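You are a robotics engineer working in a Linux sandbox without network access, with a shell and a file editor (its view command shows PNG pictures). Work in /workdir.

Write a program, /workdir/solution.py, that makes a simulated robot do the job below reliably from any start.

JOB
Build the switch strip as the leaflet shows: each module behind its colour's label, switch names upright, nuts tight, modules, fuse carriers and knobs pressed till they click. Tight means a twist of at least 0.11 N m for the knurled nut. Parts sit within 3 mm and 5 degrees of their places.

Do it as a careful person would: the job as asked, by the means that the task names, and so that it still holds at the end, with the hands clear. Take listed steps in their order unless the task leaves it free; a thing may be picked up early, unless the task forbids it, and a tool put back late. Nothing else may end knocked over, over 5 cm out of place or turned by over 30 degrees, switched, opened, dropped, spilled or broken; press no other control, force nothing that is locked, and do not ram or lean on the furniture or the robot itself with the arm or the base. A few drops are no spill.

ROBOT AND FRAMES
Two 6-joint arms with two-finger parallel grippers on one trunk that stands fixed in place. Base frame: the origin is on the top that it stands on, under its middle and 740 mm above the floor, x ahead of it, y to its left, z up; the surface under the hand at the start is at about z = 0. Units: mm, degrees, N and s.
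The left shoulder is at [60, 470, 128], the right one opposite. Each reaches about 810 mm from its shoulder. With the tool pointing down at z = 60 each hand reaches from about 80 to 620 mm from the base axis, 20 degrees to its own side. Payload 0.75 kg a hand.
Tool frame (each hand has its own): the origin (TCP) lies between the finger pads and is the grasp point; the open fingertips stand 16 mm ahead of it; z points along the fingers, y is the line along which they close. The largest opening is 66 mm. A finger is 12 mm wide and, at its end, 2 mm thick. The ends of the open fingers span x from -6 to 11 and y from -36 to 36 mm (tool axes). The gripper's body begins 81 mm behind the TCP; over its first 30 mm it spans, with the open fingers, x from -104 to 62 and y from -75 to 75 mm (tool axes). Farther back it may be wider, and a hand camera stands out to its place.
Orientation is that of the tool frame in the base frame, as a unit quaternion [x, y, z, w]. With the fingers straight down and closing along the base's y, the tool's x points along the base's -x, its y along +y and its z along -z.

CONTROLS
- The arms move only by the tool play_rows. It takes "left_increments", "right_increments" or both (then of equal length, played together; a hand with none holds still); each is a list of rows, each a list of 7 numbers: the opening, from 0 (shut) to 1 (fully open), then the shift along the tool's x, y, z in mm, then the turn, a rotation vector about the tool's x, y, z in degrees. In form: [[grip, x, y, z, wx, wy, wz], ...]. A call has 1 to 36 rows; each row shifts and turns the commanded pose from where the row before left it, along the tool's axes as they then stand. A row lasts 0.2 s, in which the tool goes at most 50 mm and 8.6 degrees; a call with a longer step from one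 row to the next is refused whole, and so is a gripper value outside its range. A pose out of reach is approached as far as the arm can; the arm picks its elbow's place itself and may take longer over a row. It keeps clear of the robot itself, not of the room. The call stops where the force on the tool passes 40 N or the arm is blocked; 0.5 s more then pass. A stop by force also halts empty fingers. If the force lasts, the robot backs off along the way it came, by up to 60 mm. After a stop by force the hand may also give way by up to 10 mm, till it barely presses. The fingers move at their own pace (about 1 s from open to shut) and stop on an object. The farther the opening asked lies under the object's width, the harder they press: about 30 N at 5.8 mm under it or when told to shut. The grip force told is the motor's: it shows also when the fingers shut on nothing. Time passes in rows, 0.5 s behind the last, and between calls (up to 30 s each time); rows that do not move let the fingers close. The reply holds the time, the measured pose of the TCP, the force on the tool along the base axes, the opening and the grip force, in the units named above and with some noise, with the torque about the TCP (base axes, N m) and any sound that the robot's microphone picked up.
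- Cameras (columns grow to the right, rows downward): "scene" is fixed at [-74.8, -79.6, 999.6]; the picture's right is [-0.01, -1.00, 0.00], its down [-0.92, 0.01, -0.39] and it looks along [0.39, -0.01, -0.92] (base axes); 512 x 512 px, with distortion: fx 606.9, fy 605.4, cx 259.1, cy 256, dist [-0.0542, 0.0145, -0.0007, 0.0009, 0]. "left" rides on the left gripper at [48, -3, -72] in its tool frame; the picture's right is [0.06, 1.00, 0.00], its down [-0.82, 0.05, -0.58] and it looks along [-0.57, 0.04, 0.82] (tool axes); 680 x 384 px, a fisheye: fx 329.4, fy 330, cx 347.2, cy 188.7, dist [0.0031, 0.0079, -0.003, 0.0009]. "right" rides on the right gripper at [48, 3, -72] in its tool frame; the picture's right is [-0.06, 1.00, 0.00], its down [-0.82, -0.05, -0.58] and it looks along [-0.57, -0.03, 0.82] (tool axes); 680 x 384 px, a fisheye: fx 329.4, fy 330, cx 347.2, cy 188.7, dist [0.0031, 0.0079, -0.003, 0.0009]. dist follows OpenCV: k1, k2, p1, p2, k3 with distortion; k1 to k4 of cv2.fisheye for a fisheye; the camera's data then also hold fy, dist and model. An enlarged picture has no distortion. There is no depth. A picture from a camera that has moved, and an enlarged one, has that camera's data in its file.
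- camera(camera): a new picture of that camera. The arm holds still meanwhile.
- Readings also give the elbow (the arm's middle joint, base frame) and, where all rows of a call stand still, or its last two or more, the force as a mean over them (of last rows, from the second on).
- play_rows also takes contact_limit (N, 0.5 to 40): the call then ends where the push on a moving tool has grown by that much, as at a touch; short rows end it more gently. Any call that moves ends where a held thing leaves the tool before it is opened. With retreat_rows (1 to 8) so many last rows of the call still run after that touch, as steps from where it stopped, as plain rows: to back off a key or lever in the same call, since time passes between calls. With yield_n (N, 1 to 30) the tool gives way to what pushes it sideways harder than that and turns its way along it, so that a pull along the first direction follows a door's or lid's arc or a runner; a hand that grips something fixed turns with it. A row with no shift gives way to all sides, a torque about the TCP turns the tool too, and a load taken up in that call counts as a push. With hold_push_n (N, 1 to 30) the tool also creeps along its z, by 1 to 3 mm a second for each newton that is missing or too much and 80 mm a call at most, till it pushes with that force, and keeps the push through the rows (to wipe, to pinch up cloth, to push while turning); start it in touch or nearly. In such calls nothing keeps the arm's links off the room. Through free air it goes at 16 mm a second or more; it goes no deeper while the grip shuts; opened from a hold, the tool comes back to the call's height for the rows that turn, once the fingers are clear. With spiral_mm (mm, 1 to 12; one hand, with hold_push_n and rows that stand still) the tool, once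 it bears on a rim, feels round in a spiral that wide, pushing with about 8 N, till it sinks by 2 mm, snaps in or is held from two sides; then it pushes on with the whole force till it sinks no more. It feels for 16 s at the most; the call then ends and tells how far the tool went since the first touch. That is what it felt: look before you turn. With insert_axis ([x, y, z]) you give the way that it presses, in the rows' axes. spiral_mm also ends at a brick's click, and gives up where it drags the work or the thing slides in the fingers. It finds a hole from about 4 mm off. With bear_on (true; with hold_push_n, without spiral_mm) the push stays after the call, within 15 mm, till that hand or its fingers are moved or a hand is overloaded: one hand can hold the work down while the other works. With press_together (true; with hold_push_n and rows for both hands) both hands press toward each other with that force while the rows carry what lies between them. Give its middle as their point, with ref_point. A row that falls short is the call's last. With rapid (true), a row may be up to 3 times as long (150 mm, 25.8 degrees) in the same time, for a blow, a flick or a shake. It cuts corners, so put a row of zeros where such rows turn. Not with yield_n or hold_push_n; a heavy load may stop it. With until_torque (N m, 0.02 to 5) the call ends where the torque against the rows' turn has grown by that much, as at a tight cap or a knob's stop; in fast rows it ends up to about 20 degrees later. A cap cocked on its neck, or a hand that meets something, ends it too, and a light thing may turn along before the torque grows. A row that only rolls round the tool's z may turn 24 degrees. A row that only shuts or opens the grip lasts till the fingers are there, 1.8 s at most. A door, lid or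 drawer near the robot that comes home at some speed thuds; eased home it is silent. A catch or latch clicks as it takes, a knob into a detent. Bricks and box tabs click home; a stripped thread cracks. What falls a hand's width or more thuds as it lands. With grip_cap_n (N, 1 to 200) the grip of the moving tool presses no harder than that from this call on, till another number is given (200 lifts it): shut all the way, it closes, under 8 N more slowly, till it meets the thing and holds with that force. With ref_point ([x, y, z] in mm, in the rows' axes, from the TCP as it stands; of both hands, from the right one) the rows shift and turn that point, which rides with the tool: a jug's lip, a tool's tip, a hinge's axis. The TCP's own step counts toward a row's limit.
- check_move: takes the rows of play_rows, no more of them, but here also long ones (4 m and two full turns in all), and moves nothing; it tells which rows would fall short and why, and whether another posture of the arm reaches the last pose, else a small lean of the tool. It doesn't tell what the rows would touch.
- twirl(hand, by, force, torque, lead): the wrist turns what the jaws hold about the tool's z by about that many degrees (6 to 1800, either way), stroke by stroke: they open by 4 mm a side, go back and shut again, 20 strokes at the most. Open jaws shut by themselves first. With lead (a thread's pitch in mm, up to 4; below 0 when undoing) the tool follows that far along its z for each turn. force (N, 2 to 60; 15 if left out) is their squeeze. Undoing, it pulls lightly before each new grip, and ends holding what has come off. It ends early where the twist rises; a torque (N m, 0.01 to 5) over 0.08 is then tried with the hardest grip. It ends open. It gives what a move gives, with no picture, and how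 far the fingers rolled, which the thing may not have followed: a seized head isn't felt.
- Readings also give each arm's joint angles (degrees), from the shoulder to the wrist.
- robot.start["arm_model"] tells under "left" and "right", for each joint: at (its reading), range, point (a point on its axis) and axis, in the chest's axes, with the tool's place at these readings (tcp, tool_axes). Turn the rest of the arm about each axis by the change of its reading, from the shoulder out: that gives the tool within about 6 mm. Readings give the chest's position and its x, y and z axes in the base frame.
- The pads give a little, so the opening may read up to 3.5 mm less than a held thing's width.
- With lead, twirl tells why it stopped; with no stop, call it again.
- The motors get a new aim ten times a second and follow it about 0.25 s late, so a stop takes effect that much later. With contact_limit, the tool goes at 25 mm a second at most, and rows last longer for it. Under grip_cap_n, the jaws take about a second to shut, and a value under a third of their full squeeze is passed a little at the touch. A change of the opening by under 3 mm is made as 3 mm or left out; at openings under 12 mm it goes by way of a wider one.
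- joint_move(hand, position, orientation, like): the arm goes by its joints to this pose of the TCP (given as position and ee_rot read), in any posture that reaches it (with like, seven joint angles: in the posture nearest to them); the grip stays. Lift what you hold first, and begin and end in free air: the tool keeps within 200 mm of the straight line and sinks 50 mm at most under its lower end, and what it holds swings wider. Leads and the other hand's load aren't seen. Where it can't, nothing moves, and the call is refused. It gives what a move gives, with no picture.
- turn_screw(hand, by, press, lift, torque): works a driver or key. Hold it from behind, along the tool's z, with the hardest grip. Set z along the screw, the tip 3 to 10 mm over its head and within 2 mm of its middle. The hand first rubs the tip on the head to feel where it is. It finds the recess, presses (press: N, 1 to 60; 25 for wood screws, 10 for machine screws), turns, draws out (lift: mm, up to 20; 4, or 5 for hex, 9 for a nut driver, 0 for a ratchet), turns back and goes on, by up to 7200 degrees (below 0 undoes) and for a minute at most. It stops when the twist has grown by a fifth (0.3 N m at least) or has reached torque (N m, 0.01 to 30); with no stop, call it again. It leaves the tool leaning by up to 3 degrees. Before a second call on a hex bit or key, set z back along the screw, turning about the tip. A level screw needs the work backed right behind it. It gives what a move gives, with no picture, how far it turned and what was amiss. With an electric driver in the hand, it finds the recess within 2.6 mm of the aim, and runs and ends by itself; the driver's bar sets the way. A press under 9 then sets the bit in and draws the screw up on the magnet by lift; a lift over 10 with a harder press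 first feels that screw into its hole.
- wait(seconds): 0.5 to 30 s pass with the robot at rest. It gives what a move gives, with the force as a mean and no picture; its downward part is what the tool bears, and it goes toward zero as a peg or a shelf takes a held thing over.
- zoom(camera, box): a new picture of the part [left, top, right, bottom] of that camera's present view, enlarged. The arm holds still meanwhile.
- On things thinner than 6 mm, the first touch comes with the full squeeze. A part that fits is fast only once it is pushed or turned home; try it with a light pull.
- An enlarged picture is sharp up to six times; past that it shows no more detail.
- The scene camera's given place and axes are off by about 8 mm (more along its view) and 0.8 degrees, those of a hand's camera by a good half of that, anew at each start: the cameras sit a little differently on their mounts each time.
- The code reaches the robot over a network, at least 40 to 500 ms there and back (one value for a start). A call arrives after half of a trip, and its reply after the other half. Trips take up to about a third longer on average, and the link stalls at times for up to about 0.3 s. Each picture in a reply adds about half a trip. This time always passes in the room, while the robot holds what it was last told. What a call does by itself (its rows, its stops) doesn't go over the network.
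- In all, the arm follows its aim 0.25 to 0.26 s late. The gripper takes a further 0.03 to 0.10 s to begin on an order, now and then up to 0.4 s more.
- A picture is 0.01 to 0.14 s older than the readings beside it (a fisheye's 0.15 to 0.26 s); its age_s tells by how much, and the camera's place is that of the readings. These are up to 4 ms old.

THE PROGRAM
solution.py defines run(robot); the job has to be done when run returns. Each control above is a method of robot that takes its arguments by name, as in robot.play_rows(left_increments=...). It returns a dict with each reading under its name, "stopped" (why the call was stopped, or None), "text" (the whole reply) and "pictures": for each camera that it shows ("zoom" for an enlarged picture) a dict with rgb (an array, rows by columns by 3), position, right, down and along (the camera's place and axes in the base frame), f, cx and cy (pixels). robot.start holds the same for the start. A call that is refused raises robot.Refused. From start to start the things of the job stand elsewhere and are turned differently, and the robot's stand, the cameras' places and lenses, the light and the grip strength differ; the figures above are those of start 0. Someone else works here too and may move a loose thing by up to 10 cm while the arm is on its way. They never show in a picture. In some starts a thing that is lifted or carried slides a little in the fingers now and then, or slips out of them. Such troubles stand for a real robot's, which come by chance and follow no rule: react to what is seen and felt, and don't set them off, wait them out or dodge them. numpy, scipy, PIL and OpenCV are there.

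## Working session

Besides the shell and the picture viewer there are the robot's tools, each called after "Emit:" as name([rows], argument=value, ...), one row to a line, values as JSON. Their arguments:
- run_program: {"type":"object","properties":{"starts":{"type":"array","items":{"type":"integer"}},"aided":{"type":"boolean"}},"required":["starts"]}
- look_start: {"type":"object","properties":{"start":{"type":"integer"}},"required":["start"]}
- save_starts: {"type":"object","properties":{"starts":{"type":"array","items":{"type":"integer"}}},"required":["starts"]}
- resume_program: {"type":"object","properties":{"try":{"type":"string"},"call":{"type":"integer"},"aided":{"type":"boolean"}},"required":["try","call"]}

Start 0 reads:
clock: 0.0
left_position: [319.9, 150.4, 216.8]
left_ee_rot: [0.003, 1.0, 0.009, -0.008]
left_ft_force: [0.7, 0.0, 0.1]
left_ft_torque: [-0.03, -0.01, 0.02]
left_opening: 66.0
left_gripper_force: 0.0
left_joint angles: [50.9, 11.2, 0.0, 77.7, 0.0, 92.5, 50.6]
left_elbow: [134.0, 380.1, 411.0]
right_position: [328.3, -125.6, 216.5]
right_ee_rot: [-0.004, 1.0, -0.01, -0.008]
right_ft_force: [0.4, 0.9, 0.6]
right_ft_torque: [-0.01, 0.03, 0.01]
right_opening: 66.0
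right_gripper_force: 0.1
right_joint angles: [52.1, 16.5, 0.0, 70.2, 0.1, 94.7, 51.6]
right_elbow: [146.9, -358.0, 398.9]
chest position: [0.1, 0.1, 128.0]
chest axes: [[1.0, -0.0004, 0.0], [0.0004, 1.0, 0.0], [0.0, 0.0, 1.0]]
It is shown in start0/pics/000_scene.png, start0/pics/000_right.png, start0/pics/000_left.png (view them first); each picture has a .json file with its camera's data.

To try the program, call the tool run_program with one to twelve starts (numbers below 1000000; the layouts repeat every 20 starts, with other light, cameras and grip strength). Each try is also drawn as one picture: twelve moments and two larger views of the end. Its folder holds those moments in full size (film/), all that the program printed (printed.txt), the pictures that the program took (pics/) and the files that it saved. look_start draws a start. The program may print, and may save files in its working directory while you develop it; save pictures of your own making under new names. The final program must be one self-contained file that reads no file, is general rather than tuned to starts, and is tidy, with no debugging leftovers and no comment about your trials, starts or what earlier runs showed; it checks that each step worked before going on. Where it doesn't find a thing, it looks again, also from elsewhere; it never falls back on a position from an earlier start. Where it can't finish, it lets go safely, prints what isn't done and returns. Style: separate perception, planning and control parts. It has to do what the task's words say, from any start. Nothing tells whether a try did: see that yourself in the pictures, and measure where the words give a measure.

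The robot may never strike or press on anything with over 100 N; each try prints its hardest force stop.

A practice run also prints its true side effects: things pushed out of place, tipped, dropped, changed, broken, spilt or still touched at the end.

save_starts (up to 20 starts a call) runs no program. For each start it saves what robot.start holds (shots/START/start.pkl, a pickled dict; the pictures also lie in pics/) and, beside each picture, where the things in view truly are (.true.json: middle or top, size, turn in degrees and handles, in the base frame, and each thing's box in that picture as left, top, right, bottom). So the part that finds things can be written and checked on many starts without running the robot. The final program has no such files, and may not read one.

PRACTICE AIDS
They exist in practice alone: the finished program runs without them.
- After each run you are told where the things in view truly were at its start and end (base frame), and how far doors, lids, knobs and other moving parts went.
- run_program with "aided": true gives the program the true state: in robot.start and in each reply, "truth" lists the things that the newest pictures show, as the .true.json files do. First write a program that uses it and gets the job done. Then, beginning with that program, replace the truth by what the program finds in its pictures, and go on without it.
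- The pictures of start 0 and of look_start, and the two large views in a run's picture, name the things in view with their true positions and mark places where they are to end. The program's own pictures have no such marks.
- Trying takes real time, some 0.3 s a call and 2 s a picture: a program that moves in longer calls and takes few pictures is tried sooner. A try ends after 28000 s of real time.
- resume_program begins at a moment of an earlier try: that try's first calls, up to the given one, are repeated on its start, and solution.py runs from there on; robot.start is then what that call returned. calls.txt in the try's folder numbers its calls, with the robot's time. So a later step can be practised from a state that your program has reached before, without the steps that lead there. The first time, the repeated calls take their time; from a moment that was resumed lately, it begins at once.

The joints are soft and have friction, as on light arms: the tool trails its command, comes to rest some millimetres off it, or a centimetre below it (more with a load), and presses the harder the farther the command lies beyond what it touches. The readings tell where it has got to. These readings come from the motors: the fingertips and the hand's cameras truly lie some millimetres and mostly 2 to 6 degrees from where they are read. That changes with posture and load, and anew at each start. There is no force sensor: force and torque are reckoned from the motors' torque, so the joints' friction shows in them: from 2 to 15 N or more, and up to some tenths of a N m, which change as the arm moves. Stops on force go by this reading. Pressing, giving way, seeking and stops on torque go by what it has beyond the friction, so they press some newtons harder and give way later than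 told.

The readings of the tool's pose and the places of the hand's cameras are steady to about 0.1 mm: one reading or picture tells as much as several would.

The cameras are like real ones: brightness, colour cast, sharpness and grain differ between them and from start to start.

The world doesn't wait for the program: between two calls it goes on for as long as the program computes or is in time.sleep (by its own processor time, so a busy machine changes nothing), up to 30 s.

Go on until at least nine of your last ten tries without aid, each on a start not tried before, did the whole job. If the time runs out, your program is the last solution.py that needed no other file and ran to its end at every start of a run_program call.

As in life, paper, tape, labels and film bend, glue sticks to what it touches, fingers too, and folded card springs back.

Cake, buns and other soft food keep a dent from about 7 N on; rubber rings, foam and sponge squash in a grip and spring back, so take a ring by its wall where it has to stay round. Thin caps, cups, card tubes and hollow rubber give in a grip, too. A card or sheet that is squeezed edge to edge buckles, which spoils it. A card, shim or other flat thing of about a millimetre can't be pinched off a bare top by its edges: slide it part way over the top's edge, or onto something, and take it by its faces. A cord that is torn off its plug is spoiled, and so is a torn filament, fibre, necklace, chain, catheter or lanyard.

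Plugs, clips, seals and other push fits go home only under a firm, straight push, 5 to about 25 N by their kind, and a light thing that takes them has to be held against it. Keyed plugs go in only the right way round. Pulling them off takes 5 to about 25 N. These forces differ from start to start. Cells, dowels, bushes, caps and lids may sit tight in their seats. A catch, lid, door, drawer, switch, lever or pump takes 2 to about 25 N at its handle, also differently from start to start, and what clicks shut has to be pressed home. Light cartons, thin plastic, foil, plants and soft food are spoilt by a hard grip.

```bash
cd /workdir; ls -laR . | head -50; for f in start0/pics/*.json; do echo $f; cat $f; echo; done; nproc; free -g; python3 -V; pip list 2>/dev/null
```

```text
.:
total 16
drwxr-xr-x  4 agent agent 4096 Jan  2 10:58 .
drwxr-xr-x 22 root  root  4096 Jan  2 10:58 ..
drwxr-xr-x  2 agent agent 4096 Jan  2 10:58 pics
drwxr-xr-x  3 agent agent 4096 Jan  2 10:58 start0

./pics:
total 8
drwxr-xr-x 2 agent agent 4096 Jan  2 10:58 .
drwxr-xr-x 4 agent agent 4096 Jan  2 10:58 ..

./start0:
total 12
drwxr-xr-x 3 agent agent 4096 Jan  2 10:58 .
drwxr-xr-x 4 agent agent 4096 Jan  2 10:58 ..
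drwxr-xr-x 2 agent agent 4096 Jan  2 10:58 pics

./start0/pics:
total 1188
drwxr-xr-x 2 agent agent   4096 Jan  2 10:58 .
drwxr-xr-x 3 agent agent   4096 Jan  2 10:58 ..
-rw-r--r-- 1 agent agent    269 Jan  1  1970 000_left.json
-rw-r--r-- 1 agent agent 371792 Jan  1  1970 000_left.png
-rw-r--r-- 1 agent agent    273 Jan  1  1970 000_right.json
-rw-r--r-- 1 agent agent 384323 Jan  1  1970 000_right.png
-rw-r--r-- 1 agent agent    273 Jan  1  1970 000_scene.json
-rw-r--r-- 1 agent agent 436859 Jan  1  1970 000_scene.png
start0/pics/000_left.json
{"position": [273.3, 146.3, 288.5], "right": [-0.0558, 0.9982, 0.0198], "down": [0.826, 0.0351, 0.5626], "along": [0.5608, 0.0477, -0.8265], "f": 329.4, "cx": 347.2, "cy": 188.7, "fy": 330.0, "dist": [0.0031, 0.0079, -0.003, 0.0009], "model": "fisheye", "age_s": 0.226}
start0/pics/000_right.json
{"position": [281.7, -121.5, 289.4], "right": [0.0518, 0.9985, -0.0185], "down": [0.8263, -0.0324, 0.5624], "along": [0.5609, -0.0444, -0.8267], "f": 329.4, "cx": 347.2, "cy": 188.7, "fy": 330.0, "dist": [0.0031, 0.0079, -0.003, 0.0009], "model": "fisheye", "age_s": 0.256}
start0/pics/000_scene.json
{"position": [-74.8, -79.6, 999.6], "right": [-0.0144, -0.9999, 0.0], "down": [-0.92, 0.0132, -0.3918], "along": [0.3917, -0.0056, -0.9201], "f": 606.9, "cx": 259.1, "cy": 256.0, "fy": 605.4, "dist": [-0.0542, 0.0145, -0.0007, 0.0009, 0], "model": "radial", "age_s": 0.067}
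2
               total        used        free      shared  buff/cache   available
Mem:               3           0           3           0           0           3
Swap:              0           0           0
Python 3.13.15
```

View /workdir/start0/pics/000_scene.png

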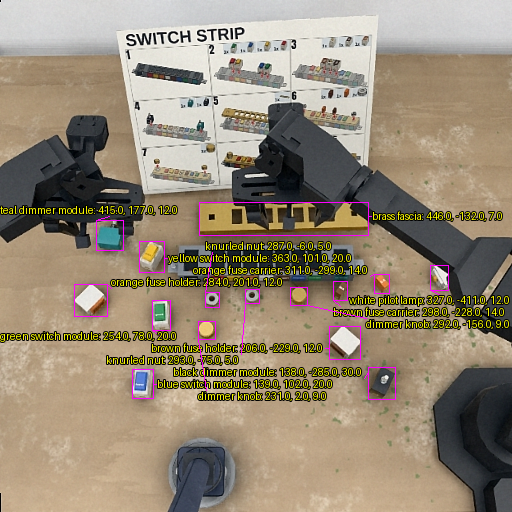

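View /workdir/start0/pics/000_right.png

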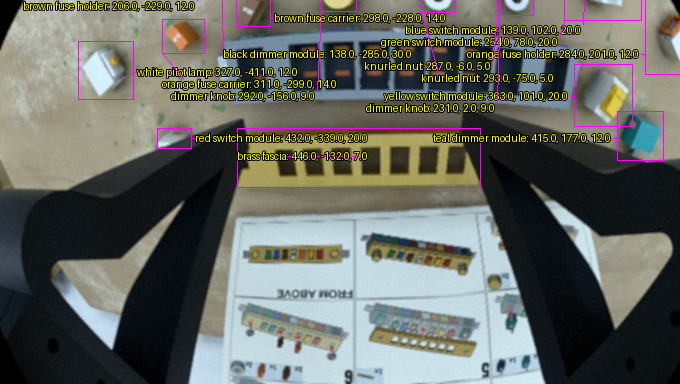

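View /workdir/start0/pics/000_left.png

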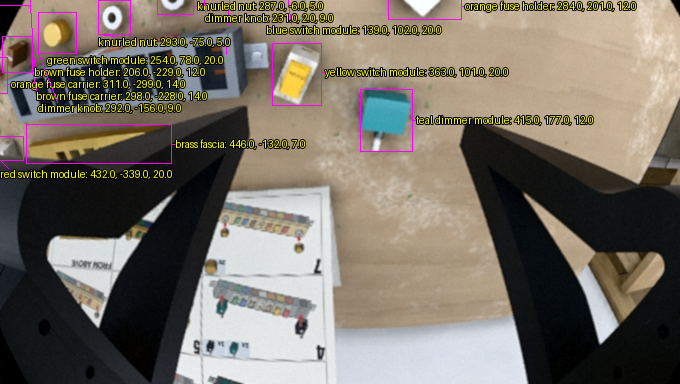

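Emit:
save_starts(starts=[0,1,2,3,4,5,6,7,8,9,10,11,12,13,14,15,16,17,18,19])

```text
shots/0: start.pkl, pics/000_scene.true.json, pics/000_right.true.json, pics/000_left.true.json
shots/1: start.pkl, pics/000_scene.true.json, pics/000_right.true.json, pics/000_left.true.json
shots/2: start.pkl, pics/000_scene.true.json, pics/000_right.true.json, pics/000_left.true.json
shots/3: start.pkl, pics/000_scene.true.json, pics/000_right.true.json, pics/000_left.true.json
shots/4: start.pkl, pics/000_scene.true.json, pics/000_right.true.json, pics/000_left.true.json
shots/5: start.pkl, pics/000_scene.true.json, pics/000_right.true.json, pics/000_left.true.json
shots/6: start.pkl, pics/000_scene.true.json, pics/000_right.true.json, pics/000_left.true.json
shots/7: start.pkl, pics/000_scene.true.json, pics/000_right.true.json, pics/000_left.true.json
shots/8: start.pkl, pics/000_scene.true.json, pics/000_right.true.json, pics/000_left.true.json
shots/9: start.pkl, pics/000_scene.true.json, pics/000_right.true.json, pics/000_left.true.json
shots/10: start.pkl, pics/000_scene.true.json, pics/000_right.true.json, pics/000_left.true.json
shots/11: start.pkl, pics/000_scene.true.json, pics/000_right.true.json, pics/000_left.true.json
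shots/12: start.pkl, pics/000_scene.true.json, pics/000_right.true.json, pics/000_left.true.json
shots/13: start.pkl, pics/000_scene.true.json, pics/000_right.true.json, pics/000_left.true.json
shots/14: start.pkl, pics/000_scene.true.json, pics/000_right.true.json, pics/000_left.true.json
shots/15: start.pkl, pics/000_scene.true.json, pics/000_right.true.json, pics/000_left.true.json
shots/16: start.pkl, pics/000_scene.true.json, pics/000_right.true.json, pics/000_left.true.json
shots/17: start.pkl, pics/000_scene.true.json, pics/000_right.true.json, pics/000_left.true.json
shots/18: start.pkl, pics/000_scene.true.json, pics/000_right.true.json, pics/000_left.true.json
shots/19: start.pkl, pics/000_scene.true.json, pics/000_right.true.json, pics/000_left.true.json
```

Emit:
look_start(start=1)

```text
clock: 0.0
left_position: [320.2, 149.6, 217.1]
left_ee_rot: [0.003, 1.0, 0.009, -0.007]
left_ft_force: [0.1, -0.3, 1.2]
left_ft_torque: [-0.01, -0.01, -0.01]
left_opening: 65.9
left_gripper_force: 0.0
left_joint angles: [50.9, 11.3, 0.0, 77.5, 0.1, 92.5, 50.5]
left_elbow: [134.0, 379.2, 410.9]
right_position: [312.0, -164.7, 217.3]
right_ee_rot: [-0.004, 1.0, -0.008, -0.007]
right_ft_force: [0.7, 0.3, -0.3]
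right_ft_torque: [0.03, 0.01, -0.01]
right_opening: 65.9
right_gripper_force: 0.1
right_joint angles: [50.4, 7.9, 0.0, 82.1, 0.1, 91.2, 50.0]
right_elbow: [124.0, -393.1, 417.0]
chest position: [-0.0, 0.1, 128.0]
chest axes: [[1.0, -0.0004, 0.0], [0.0004, 1.0, 0.0], [0.0, 0.0, 1.0]]
pictures: runs/002_start1/pics/000_scene.png, runs/002_start1/pics/000_right.png, runs/002_start1/pics/000_left.png
```

```bash
cd /workdir; ls -R shots/0 runs; cat shots/0/pics/000_scene.true.json; echo; python3 -c "
import pickle
s=pickle.load(open('shots/0/start.pkl','rb'))
for k,v in s.items():
    if k=='pictures':
        for c,p in v.items():
            print(c,{a:(b if a!='rgb' else b.shape) for a,b in p.items()})
    else: print(k,repr(v))
"; python3 -c "
import numpy, scipy, cv2, PIL; print(numpy.__version__, scipy.__version__, cv2.__version__, PIL.__version__)
import importlib
for m in ['matplotlib','sklearn','torch','skimage','numba','mujoco']:
    try: importlib.import_module(m); print(m,'ok')
    except Exception as e: print(m,'no')
"; which gcc g++ cc clang
```

```text
runs:
002_start1

runs/002_start1:
pics

runs/002_start1/pics:
000_left.json
000_left.png
000_right.json
000_right.png
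000_scene.json
000_scene.png

shots/0:
pics
start.pkl

shots/0/pics:
000_left.json
000_left.png
000_left.true.json
000_right.json
000_right.png
000_right.true.json
000_scene.json
000_scene.png
000_scene.true.json
{"time_s": 0.0, "things": [{"name": "brass fascia", "centre": [446.0, -132.0, 7.0], "size": [304.0, 56.0, 13.0], "yaw": -89.0, "tilt": 0, "foot_top_z": [0.0, 13.0], "box": [199, 202, 368, 235]}, {"name": "red switch module", "centre": [432.0, -339.0, 20.0], "size": [24.0, 40.0, 41.0], "yaw": -100.0, "tilt": 0, "foot_top_z": [0.0, 41.0]}, {"name": "yellow switch module", "centre": [363.0, 101.0, 20.0], "size": [24.0, 40.0, 41.0], "yaw": -115.0, "tilt": 0, "foot_top_z": [0.0, 41.0], "box": [139, 241, 164, 272]}, {"name": "blue switch module", "centre": [139.0, 102.0, 20.0], "size": [24.0, 40.0, 41.0], "yaw": -93.0, "tilt": 0, "foot_top_z": [0.0, 41.0], "box": [132, 369, 153, 398]}, {"name": "green switch module", "centre": [254.0, 78.0, 20.0], "size": [24.0, 40.0, 41.0], "yaw": -85.0, "tilt": 0, "foot_top_z": [0.0, 41.0], "box": [152, 300, 170, 330]}, {"name": "white pilot lamp", "centre": [327.0, -411.0, 12.0], "size": [24.0, 40.0, 40.0], "yaw": 113.0, "tilt": 90, "foot_top_z": [0.0, 24.0], "box": [430, 265, 448, 290]}, {"name": "orange fuse holder", "centre": [284.0, 201.0, 12.0], "size": [24.0, 40.0, 36.0], "yaw": 50.0, "tilt": 90, "foot_top_z": [0.0, 24.0], "box": [74, 284, 107, 316]}, {"name": "brown fuse holder", "centre": [206.0, -229.0, 12.0], "size": [24.0, 40.0, 36.0], "yaw": -44.0, "tilt": 90, "foot_top_z": [0.0, 24.0], "box": [329, 326, 360, 359]}, {"name": "black dimmer module", "centre": [138.0, -285.0, 30.0], "size": [24.0, 40.0, 59.0], "yaw": -119.0, "tilt": 0, "foot_top_z": [0.0, 59.0], "box": [368, 367, 395, 399]}, {"name": "teal dimmer module",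 "centre": [415.0, 177.0, 12.0], "size": [24.0, 40.0, 59.0], "yaw": -7.0, "tilt": 90, "foot_top_z": [0.0, 24.0], "box": [96, 220, 123, 250]}, {"name": "orange fuse carrier", "centre": [311.0, -299.0, 14.0], "size": [11.0, 23.0, 27.0], "yaw": -55.0, "tilt": 0, "foot_top_z": [0.0, 27.0], "box": [374, 274, 389, 293]}, {"name": "brown fuse carrier", "centre": [298.0, -228.0, 14.0], "size": [11.0, 23.0, 27.0], "yaw": -125.0, "tilt": 0, "foot_top_z": [0.0, 27.0], "box": [333, 281, 347, 300]}, {"name": "knurled nut", "centre": [287.0, -6.0, 5.0], "size": [23.0, 23.0, 10.0], "yaw": -113.0, "tilt": 0, "foot_top_z": [0.0, 10.0], "box": [205, 292, 219, 307]}, {"name": "knurled nut", "centre": [293.0, -75.0, 5.0], "size": [23.0, 23.0, 10.0], "yaw": -108.0, "tilt": 0, "foot_top_z": [0.0, 10.0], "box": [245, 289, 259, 303]}, {"name": "dimmer knob", "centre": [292.0, -156.0, 9.0], "size": [27.0, 27.0, 18.0], "yaw": -111.0, "tilt": 0, "foot_top_z": [0.0, 18.0], "box": [290, 287, 307, 305]}, {"name": "dimmer knob", "centre": [231.0, 2.0, 9.0], "size": [27.0, 27.0, 18.0], "yaw": -82.0, "tilt": 0, "foot_top_z": [0.0, 18.0], "box": [198, 321, 215, 339]}]}
stopped None
text 'clock: 0.0\nleft_position: [319.9, 150.4, 216.8]\nleft_ee_rot: [0.003, 1.0, 0.009, -0.008]\nleft_ft_force: [0.7, 0.0, 0.1]\nleft_ft_torque: [-0.03, -0.01, 0.02]\nleft_opening: 66.0\nleft_gripper_force: 0.0\nleft_joint angles: [50.9, 11.2, 0.0, 77.7, 0.0, 92.5, 50.6]\nleft_elbow: [134.0, 380.1, 411.0]\nright_position: [328.3, -125.6, 216.5]\nright_ee_rot: [-0.004, 1.0, -0.01, -0.008]\nright_ft_force: [0.4, 0.9, 0.6]\nright_ft_torque: [-0.01, 0.03, 0.01]\nright_opening: 66.0\nright_gripper_force: 0.1\nright_joint angles: [52.1, 16.5, 0.0, 70.2, 0.1, 94.7, 51.6]\nright_elbow: [146.9, -358.0, 398.9]\nchest position: [0.1, 0.1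, 128.0]\nchest axes: [[1.0, -0.0004, 0.0], [0.0004, 1.0, 0.0], [0.0, 0.0, 1.0]]'
clock 0.0
left_position [319.9, 150.4, 216.8]
left_ee_rot [0.003, 1.0, 0.009, -0.008]
left_ft_force [0.7, 0.0, 0.1]
left_ft_torque [-0.03, -0.01, 0.02]
left_opening 66.0
left_gripper_force 0.0
left_joint angles [50.9, 11.2, 0.0, 77.7, 0.0, 92.5, 50.6]
left_elbow [134.0, 380.1, 411.0]
right_position [328.3, -125.6, 216.5]
right_ee_rot [-0.004, 1.0, -0.01, -0.008]
right_ft_force [0.4, 0.9, 0.6]
right_ft_torque [-0.01, 0.03, 0.01]
right_opening 66.0
right_gripper_force 0.1
right_joint angles [52.1, 16.5, 0.0, 70.2, 0.1, 94.7, 51.6]
right_elbow [146.9, -358.0, 398.9]
chest position [0.1, 0.1, 128.0]
chest axes [[1.0, -0.0004, 0.0], [0.0004, 1.0, 0.0], [0.0, 0.0, 1.0]]
scene {'position': array([-74.8, -79.6, 999.6]), 'right': array([-0.0144, -0.9999,  0.    ]), 'down': array([-0.92  ,  0.0132, -0.3918]), 'along': array([ 0.3917, -0.0056, -0.9201]), 'f': 606.9, 'cx': 259.1, 'cy': 256.0, 'fy': 605.4, 'dist': array([-0.0542,  0.0145, -0.0007,  0.0009,  0.    ]), 'model': 'radial', 'age_s': 0.067, 'rgb': (512, 512, 3)}
right {'position': array([ 281.7, -121.5,  289.4]), 'right': array([ 0.0518,  0.9985, -0.0185]), 'down': array([ 0.8263, -0.0324,  0.5624]), 'along': array([ 0.5609, -0.0444, -0.8267]), 'f': 329.4, 'cx': 347.2, 'cy': 188.7, 'fy': 330.0, 'dist': array([ 0.0031,  0.0079, -0.003 ,  0.0009]), 'model': 'fisheye', 'age_s': 0.256, 'rgb': (384, 680, 3)}
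left {'position': array([273.3, 146.3, 288.5]), 'right': array([-0.0558,  0.9982,  0.0198]), 'down': array([0.826 , 0.0351, 0.5626]), 'along': array([ 0.5608,  0.0477, -0.8265]), 'f': 329.4, 'cx': 347.2, 'cy': 188.7, 'fy': 330.0, 'dist': array([ 0.0031,  0.0079, -0.003 ,  0.0009]), 'model': 'fisheye', 'age_s': 0.226, 'rgb': (384, 680, 3)}
arm_model {'left': {'at': [50.87, 11.17, 0.0, 77.73, 0.04, 92.47, 50.59], 'range': [[-175.0, 175.0], [-104.0, 70.0], [0.0, 0.0], [2.0, 178.0], [-175.0, 175.0], [-105.0, 126.0], [-175.0, 175.0]], 'point': [[60.0, 470.0, -48.0], [60.0, 470.0, 0.0], [60.0, 470.0, 0.0], [133.5, 379.6, 282.8], [259.7, 224.5, 286.6], [322.8, 146.9, 288.5], [321.2, 148.8, 183.8]], 'axis': [[0.0, 0.0, -1.0], [0.7758, 0.631, 0.0], [0.0, 0.0, 0.0], [0.7758, 0.631, 0.0], [-0.6309, 0.7756, -0.0191], [0.7758, 0.631, -0.0007], [0.0157, -0.0183, 0.9997]], 'slides': [False, False, False, False, False, False, False], 'tcp': [319.8, 150.5, 88.8], 'tool_axes': [[-0.9999, 0.004, 0.015], [0.0043, 0.9998, 0.0182], [-0.0149, 0.0183, -0.9997]]}, 'right': {'at': [52.06, 16.48, 0.0, 70.21, 0.07, 94.71, 51.56], 'range': [[-175.0, 175.0], [-104.0, 70.0], [0.0, 0.0], [2.0, 178.0], [-175.0, 175.0], [-105.0, 126.0], [-175.0, 175.0]], 'point': [[60.0, -470.0, -48.0], [60.0, -470.0, 0.0], [60.0, -470.0, 0.0], [147.4, -357.9, 270.8], [270.2, -200.4, 282.4], [331.6, -121.7, 288.2], [329.9, -123.6, 183.4]], 'axis': [[0.0, 0.0, 1.0], [-0.7886, 0.6149, 0.0], [0.0, 0.0, 0.0], [-0.7886, 0.6149, 0.0], [0.6139, 0.7873, 0.0578], [-0.7887, 0.6148, 0.0012], [-0.0159, -0.0185, -0.9997]], 'slides': [False, False, False, False, False, False, False], 'tcp': [328.5, -125.4, 88.5], 'tool_axes': [[-0.9999, -0.0079, 0.0153], [-0.0081, 0.9998, -0.0183], [-0.0151, -0.0184, -0.9997]]}}
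2.3.5 1.16.1 4.12.0 12.3.0
matplotlib no
sklearn no
torch no
skimage no
numba no
mujoco okwhich: no gcc in (/usr/local/sbin:/usr/local/bin:/usr/sbin:/usr/bin:/sbin:/bin)
which: no g++ in (/usr/local/sbin:/usr/local/bin:/usr/sbin:/usr/bin:/sbin:/bin)
which: no cc in (/usr/local/sbin:/usr/local/bin:/usr/sbin:/usr/bin:/sbin:/bin)
which: no clang in (/usr/local/sbin:/usr/local/bin:/usr/sbin:/usr/bin:/sbin:/bin)
```

View /workdir/runs/002_start1/pics/000_scene.png

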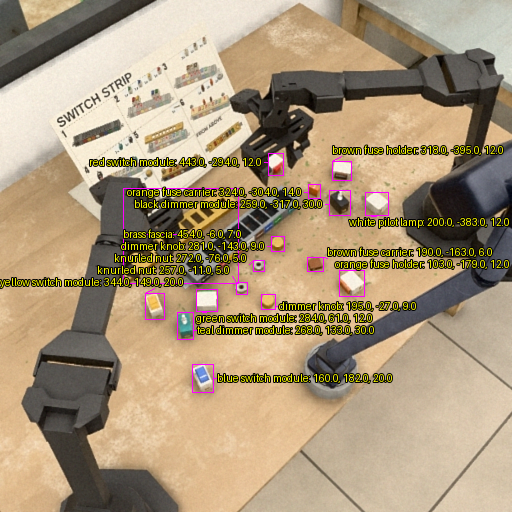

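```bash
cd /workdir; mkdir -p tmp; python3 -c "
import pickle, numpy as np, cv2, json
ims=[]
for i in range(20):
    s=pickle.load(open(f'shots/{i}/start.pkl','rb'))
    p=s['pictures']['scene']
    print(i,p['position'],p['along'],p['right'],p['f'],p['rgb'].shape, p['model'], s['left_position'], s['right_position'], s['chest position'], s['pictures']['left']['f'], s['pictures']['left']['rgb'].shape,s['pictures']['left']['model'], s['arm_model']['left']['point'][1])
    im=p['rgb'].copy(); cv2.putText(im,str(i),(5,30),0,1,(255,0,0),2)
    ims.append(im)
for k in range(0,20,6):
    g=ims[k:k+6]
    while len(g)<6: g.append(g[0]*0)
    cv2.imwrite(f'tmp/sc{k//6}.png',np.vstack([np.hstack(g[:3]),np.hstack(g[3:])])[:,:,::-1])
"
```

```text
0 [-74.8 -79.6 999.6] [ 0.3917 -0.0056 -0.9201] [-0.0144 -0.9999  0.    ] 606.9 (512, 512, 3) radial [319.9, 150.4, 216.8] [328.3, -125.6, 216.5] [0.1, 0.1, 128.0] 329.4 (384, 680, 3) fisheye [60.0, 470.0, 0.0]
1 [-243.2  432.6 1169.2] [ 0.3858 -0.3814 -0.8401] [-0.703  -0.7112  0.    ] 642.2 (512, 512, 3) radial [320.2, 149.6, 217.1] [312.0, -164.7, 217.3] [-0.0, 0.1, 128.0] 329.4 (384, 680, 3) fisheye [60.0, 470.0, 0.0]
2 [-118.   267.2  882.7] [ 0.4124 -0.307  -0.8577] [-0.5972 -0.8021  0.    ] 472.0 (512, 512, 3) radial [359.9, 211.3, 216.8] [341.0, -80.3, 215.8] [0.1, -0.2, 128.1] 329.4 (384, 680, 3) fisheye [60.0, 470.0, 0.0]
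3 [-441.   478.8 1018.1] [ 0.5843 -0.4184 -0.6954] [-0.5822 -0.8131  0.    ] 642.2 (512, 512, 3) radial [307.0, 174.9, 253.2] [327.5, -127.5, 216.5] [-0.1, -0.0, 128.1] 329.4 (384, 680, 3) fisheye [60.0, 470.0, 0.0]
4 [-367.5  420.1  606.9] [ 0.7042 -0.5156 -0.4881] [-0.5908 -0.8068  0.    ] 510.2 (512, 512, 3) radial [325.0, 136.5, 217.1] [323.2, -138.6, 216.8] [0.1, 0.1, 127.9] 329.4 (384, 680, 3) fisheye [60.0, 470.0, 0.0]
5 [ 276.4 -801.3  725. ] [-0.0336  0.7003 -0.7131] [0.9988 0.0479 0.    ] 446.8 (512, 512, 3) radial [338.2, 98.3, 216.2] [316.3, -155.9, 217.7] [-0.1, 0.0, 128.0] 329.4 (384, 680, 3) fisheye [60.0, 470.0, 0.0]
6 [-94.9 482.  771.8] [ 0.393  -0.5464 -0.7396] [-0.8119 -0.5839  0.    ] 625.7 (512, 512, 3) radial [352.1, 226.5, 249.3] [333.6, -110.1, 216.7] [-0.1, -0.0, 128.0] 329.4 (384, 680, 3) fisheye [60.0, 470.0, 0.0]
7 [-63.9 422.3 829.4] [ 0.314  -0.5554 -0.77  ] [-0.8705 -0.4921  0.    ] 532.8 (512, 512, 3) radial [369.5, 194.6, 216.5] [364.9, -201.2, 217.5] [0.2, 0.1, 128.0] 329.4 (384, 680, 3) fisheye [60.0, 470.0, 0.0]
8 [-188.   461.2  648.1] [ 0.5469 -0.5906 -0.5934] [-0.7338 -0.6794  0.    ] 591.3 (512, 512, 3) radial [346.6, 62.8, 215.2] [281.8, -214.6, 290.3] [-0.1, 0.1, 128.0] 329.4 (384, 680, 3) fisheye [60.0, 470.0, 0.0]
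9 [-606.5  312.5  863.4] [ 0.7157 -0.3414 -0.6093] [-0.4306 -0.9026  0.    ] 642.2 (512, 512, 3) radial [336.0, 107.8, 246.8] [326.3, -131.7, 245.8] [0.1, 0.1, 127.8] 329.4 (384, 680, 3) fisheye [60.0, 470.0, 0.0]
10 [  34.5   96.4 1004.4] [ 0.2003 -0.1765 -0.9637] [-0.6612 -0.7502  0.    ] 489.8 (512, 512, 3) radial [297.1, 193.0, 271.0] [343.5, -68.4, 215.4] [0.1, -0.1, 127.9] 329.4 (384, 680, 3) fisheye [60.0, 470.0, 0.0]
11 [  52.8 -812.2  622.2] [ 0.2357  0.7929 -0.562 ] [ 0.9585 -0.285   0.    ] 588.2 (512, 512, 3) radial [360.9, 211.3, 217.0] [336.0, -103.0, 216.1] [-0.1, 0.2, 128.1] 329.4 (384, 680, 3) fisheye [60.0, 470.0, 0.0]
12 [-365.6 -705.4 1080.4] [ 0.4746  0.5057 -0.7204] [ 0.7291 -0.6844  0.    ] 581.2 (512, 512, 3) radial [317.2, 272.9, 239.0] [287.2, -5.6, 215.6] [0.2, 0.0, 128.1] 329.4 (384, 680, 3) fisheye [60.0, 470.0, 0.0]
13 [ 189.9 -773.7  751.8] [ 0.0994  0.7085 -0.6986] [ 0.9903 -0.139   0.    ] 454.7 (512, 512, 3) radial [311.4, 167.9, 242.1] [331.6, -116.1, 217.0] [0.2, -0.0, 127.9] 329.4 (384, 680, 3) fisheye [60.0, 470.0, 0.0]
14 [-558.5 -927.8 1418. ] [ 0.4491  0.5094 -0.734 ] [ 0.7501 -0.6613  0.    ] 642.2 (512, 512, 3) radial [291.3, 201.7, 295.4] [283.0, -47.4, 249.0] [-0.1, 0.1, 128.0] 329.4 (384, 680, 3) fisheye [60.0, 470.0, 0.0]
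15 [-406.7 -613.2 1460.7] [ 0.4259  0.3609 -0.8297] [ 0.6464 -0.763   0.    ] 642.2 (512, 512, 3) radial [280.2, 216.7, 290.5] [348.8, -46.1, 220.0] [-0.1, 0.1, 128.1] 329.4 (384, 680, 3) fisheye [60.0, 470.0, 0.0]
16 [ -51.    52.8 1019.3] [ 0.2439 -0.0903 -0.9656] [-0.3471 -0.9378  0.    ] 466.4 (512, 512, 3) radial [301.2, 186.9, 268.3] [276.6, -77.2, 257.1] [0.0, -0.1, 128.1] 329.4 (384, 680, 3) fisheye [60.0, 470.0, 0.0]
17 [-377.3 -771.2 1042.4] [ 0.4827  0.5408 -0.6889] [ 0.7461 -0.6659  0.    ] 566.0 (512, 512, 3) radial [317.9, 397.9, 315.2] [394.1, -470.2, 201.7] [-0.1, -0.3, 128.0] 329.4 (384, 680, 3) fisheye [60.0, 470.0, 0.0]
18 [-243.1  423.8  625.1] [ 0.6326 -0.5526 -0.5427] [-0.6578 -0.7532  0.    ] 596.2 (512, 512, 3) radial [345.6, 66.1, 215.5] [310.3, -169.0, 270.5] [0.1, -0.0, 128.0] 329.4 (384, 680, 3) fisheye [60.0, 470.0, 0.0]
19 [  2.8 457.7 807. ] [ 0.3775 -0.5582 -0.7388] [-0.8284 -0.5602  0.    ] 537.2 (512, 512, 3) radial [355.6, 219.8, 239.5] [328.0, -125.9, 216.7] [0.1, 0.1, 128.1] 329.4 (384, 680, 3) fisheye [60.0, 470.0, 0.0]
```

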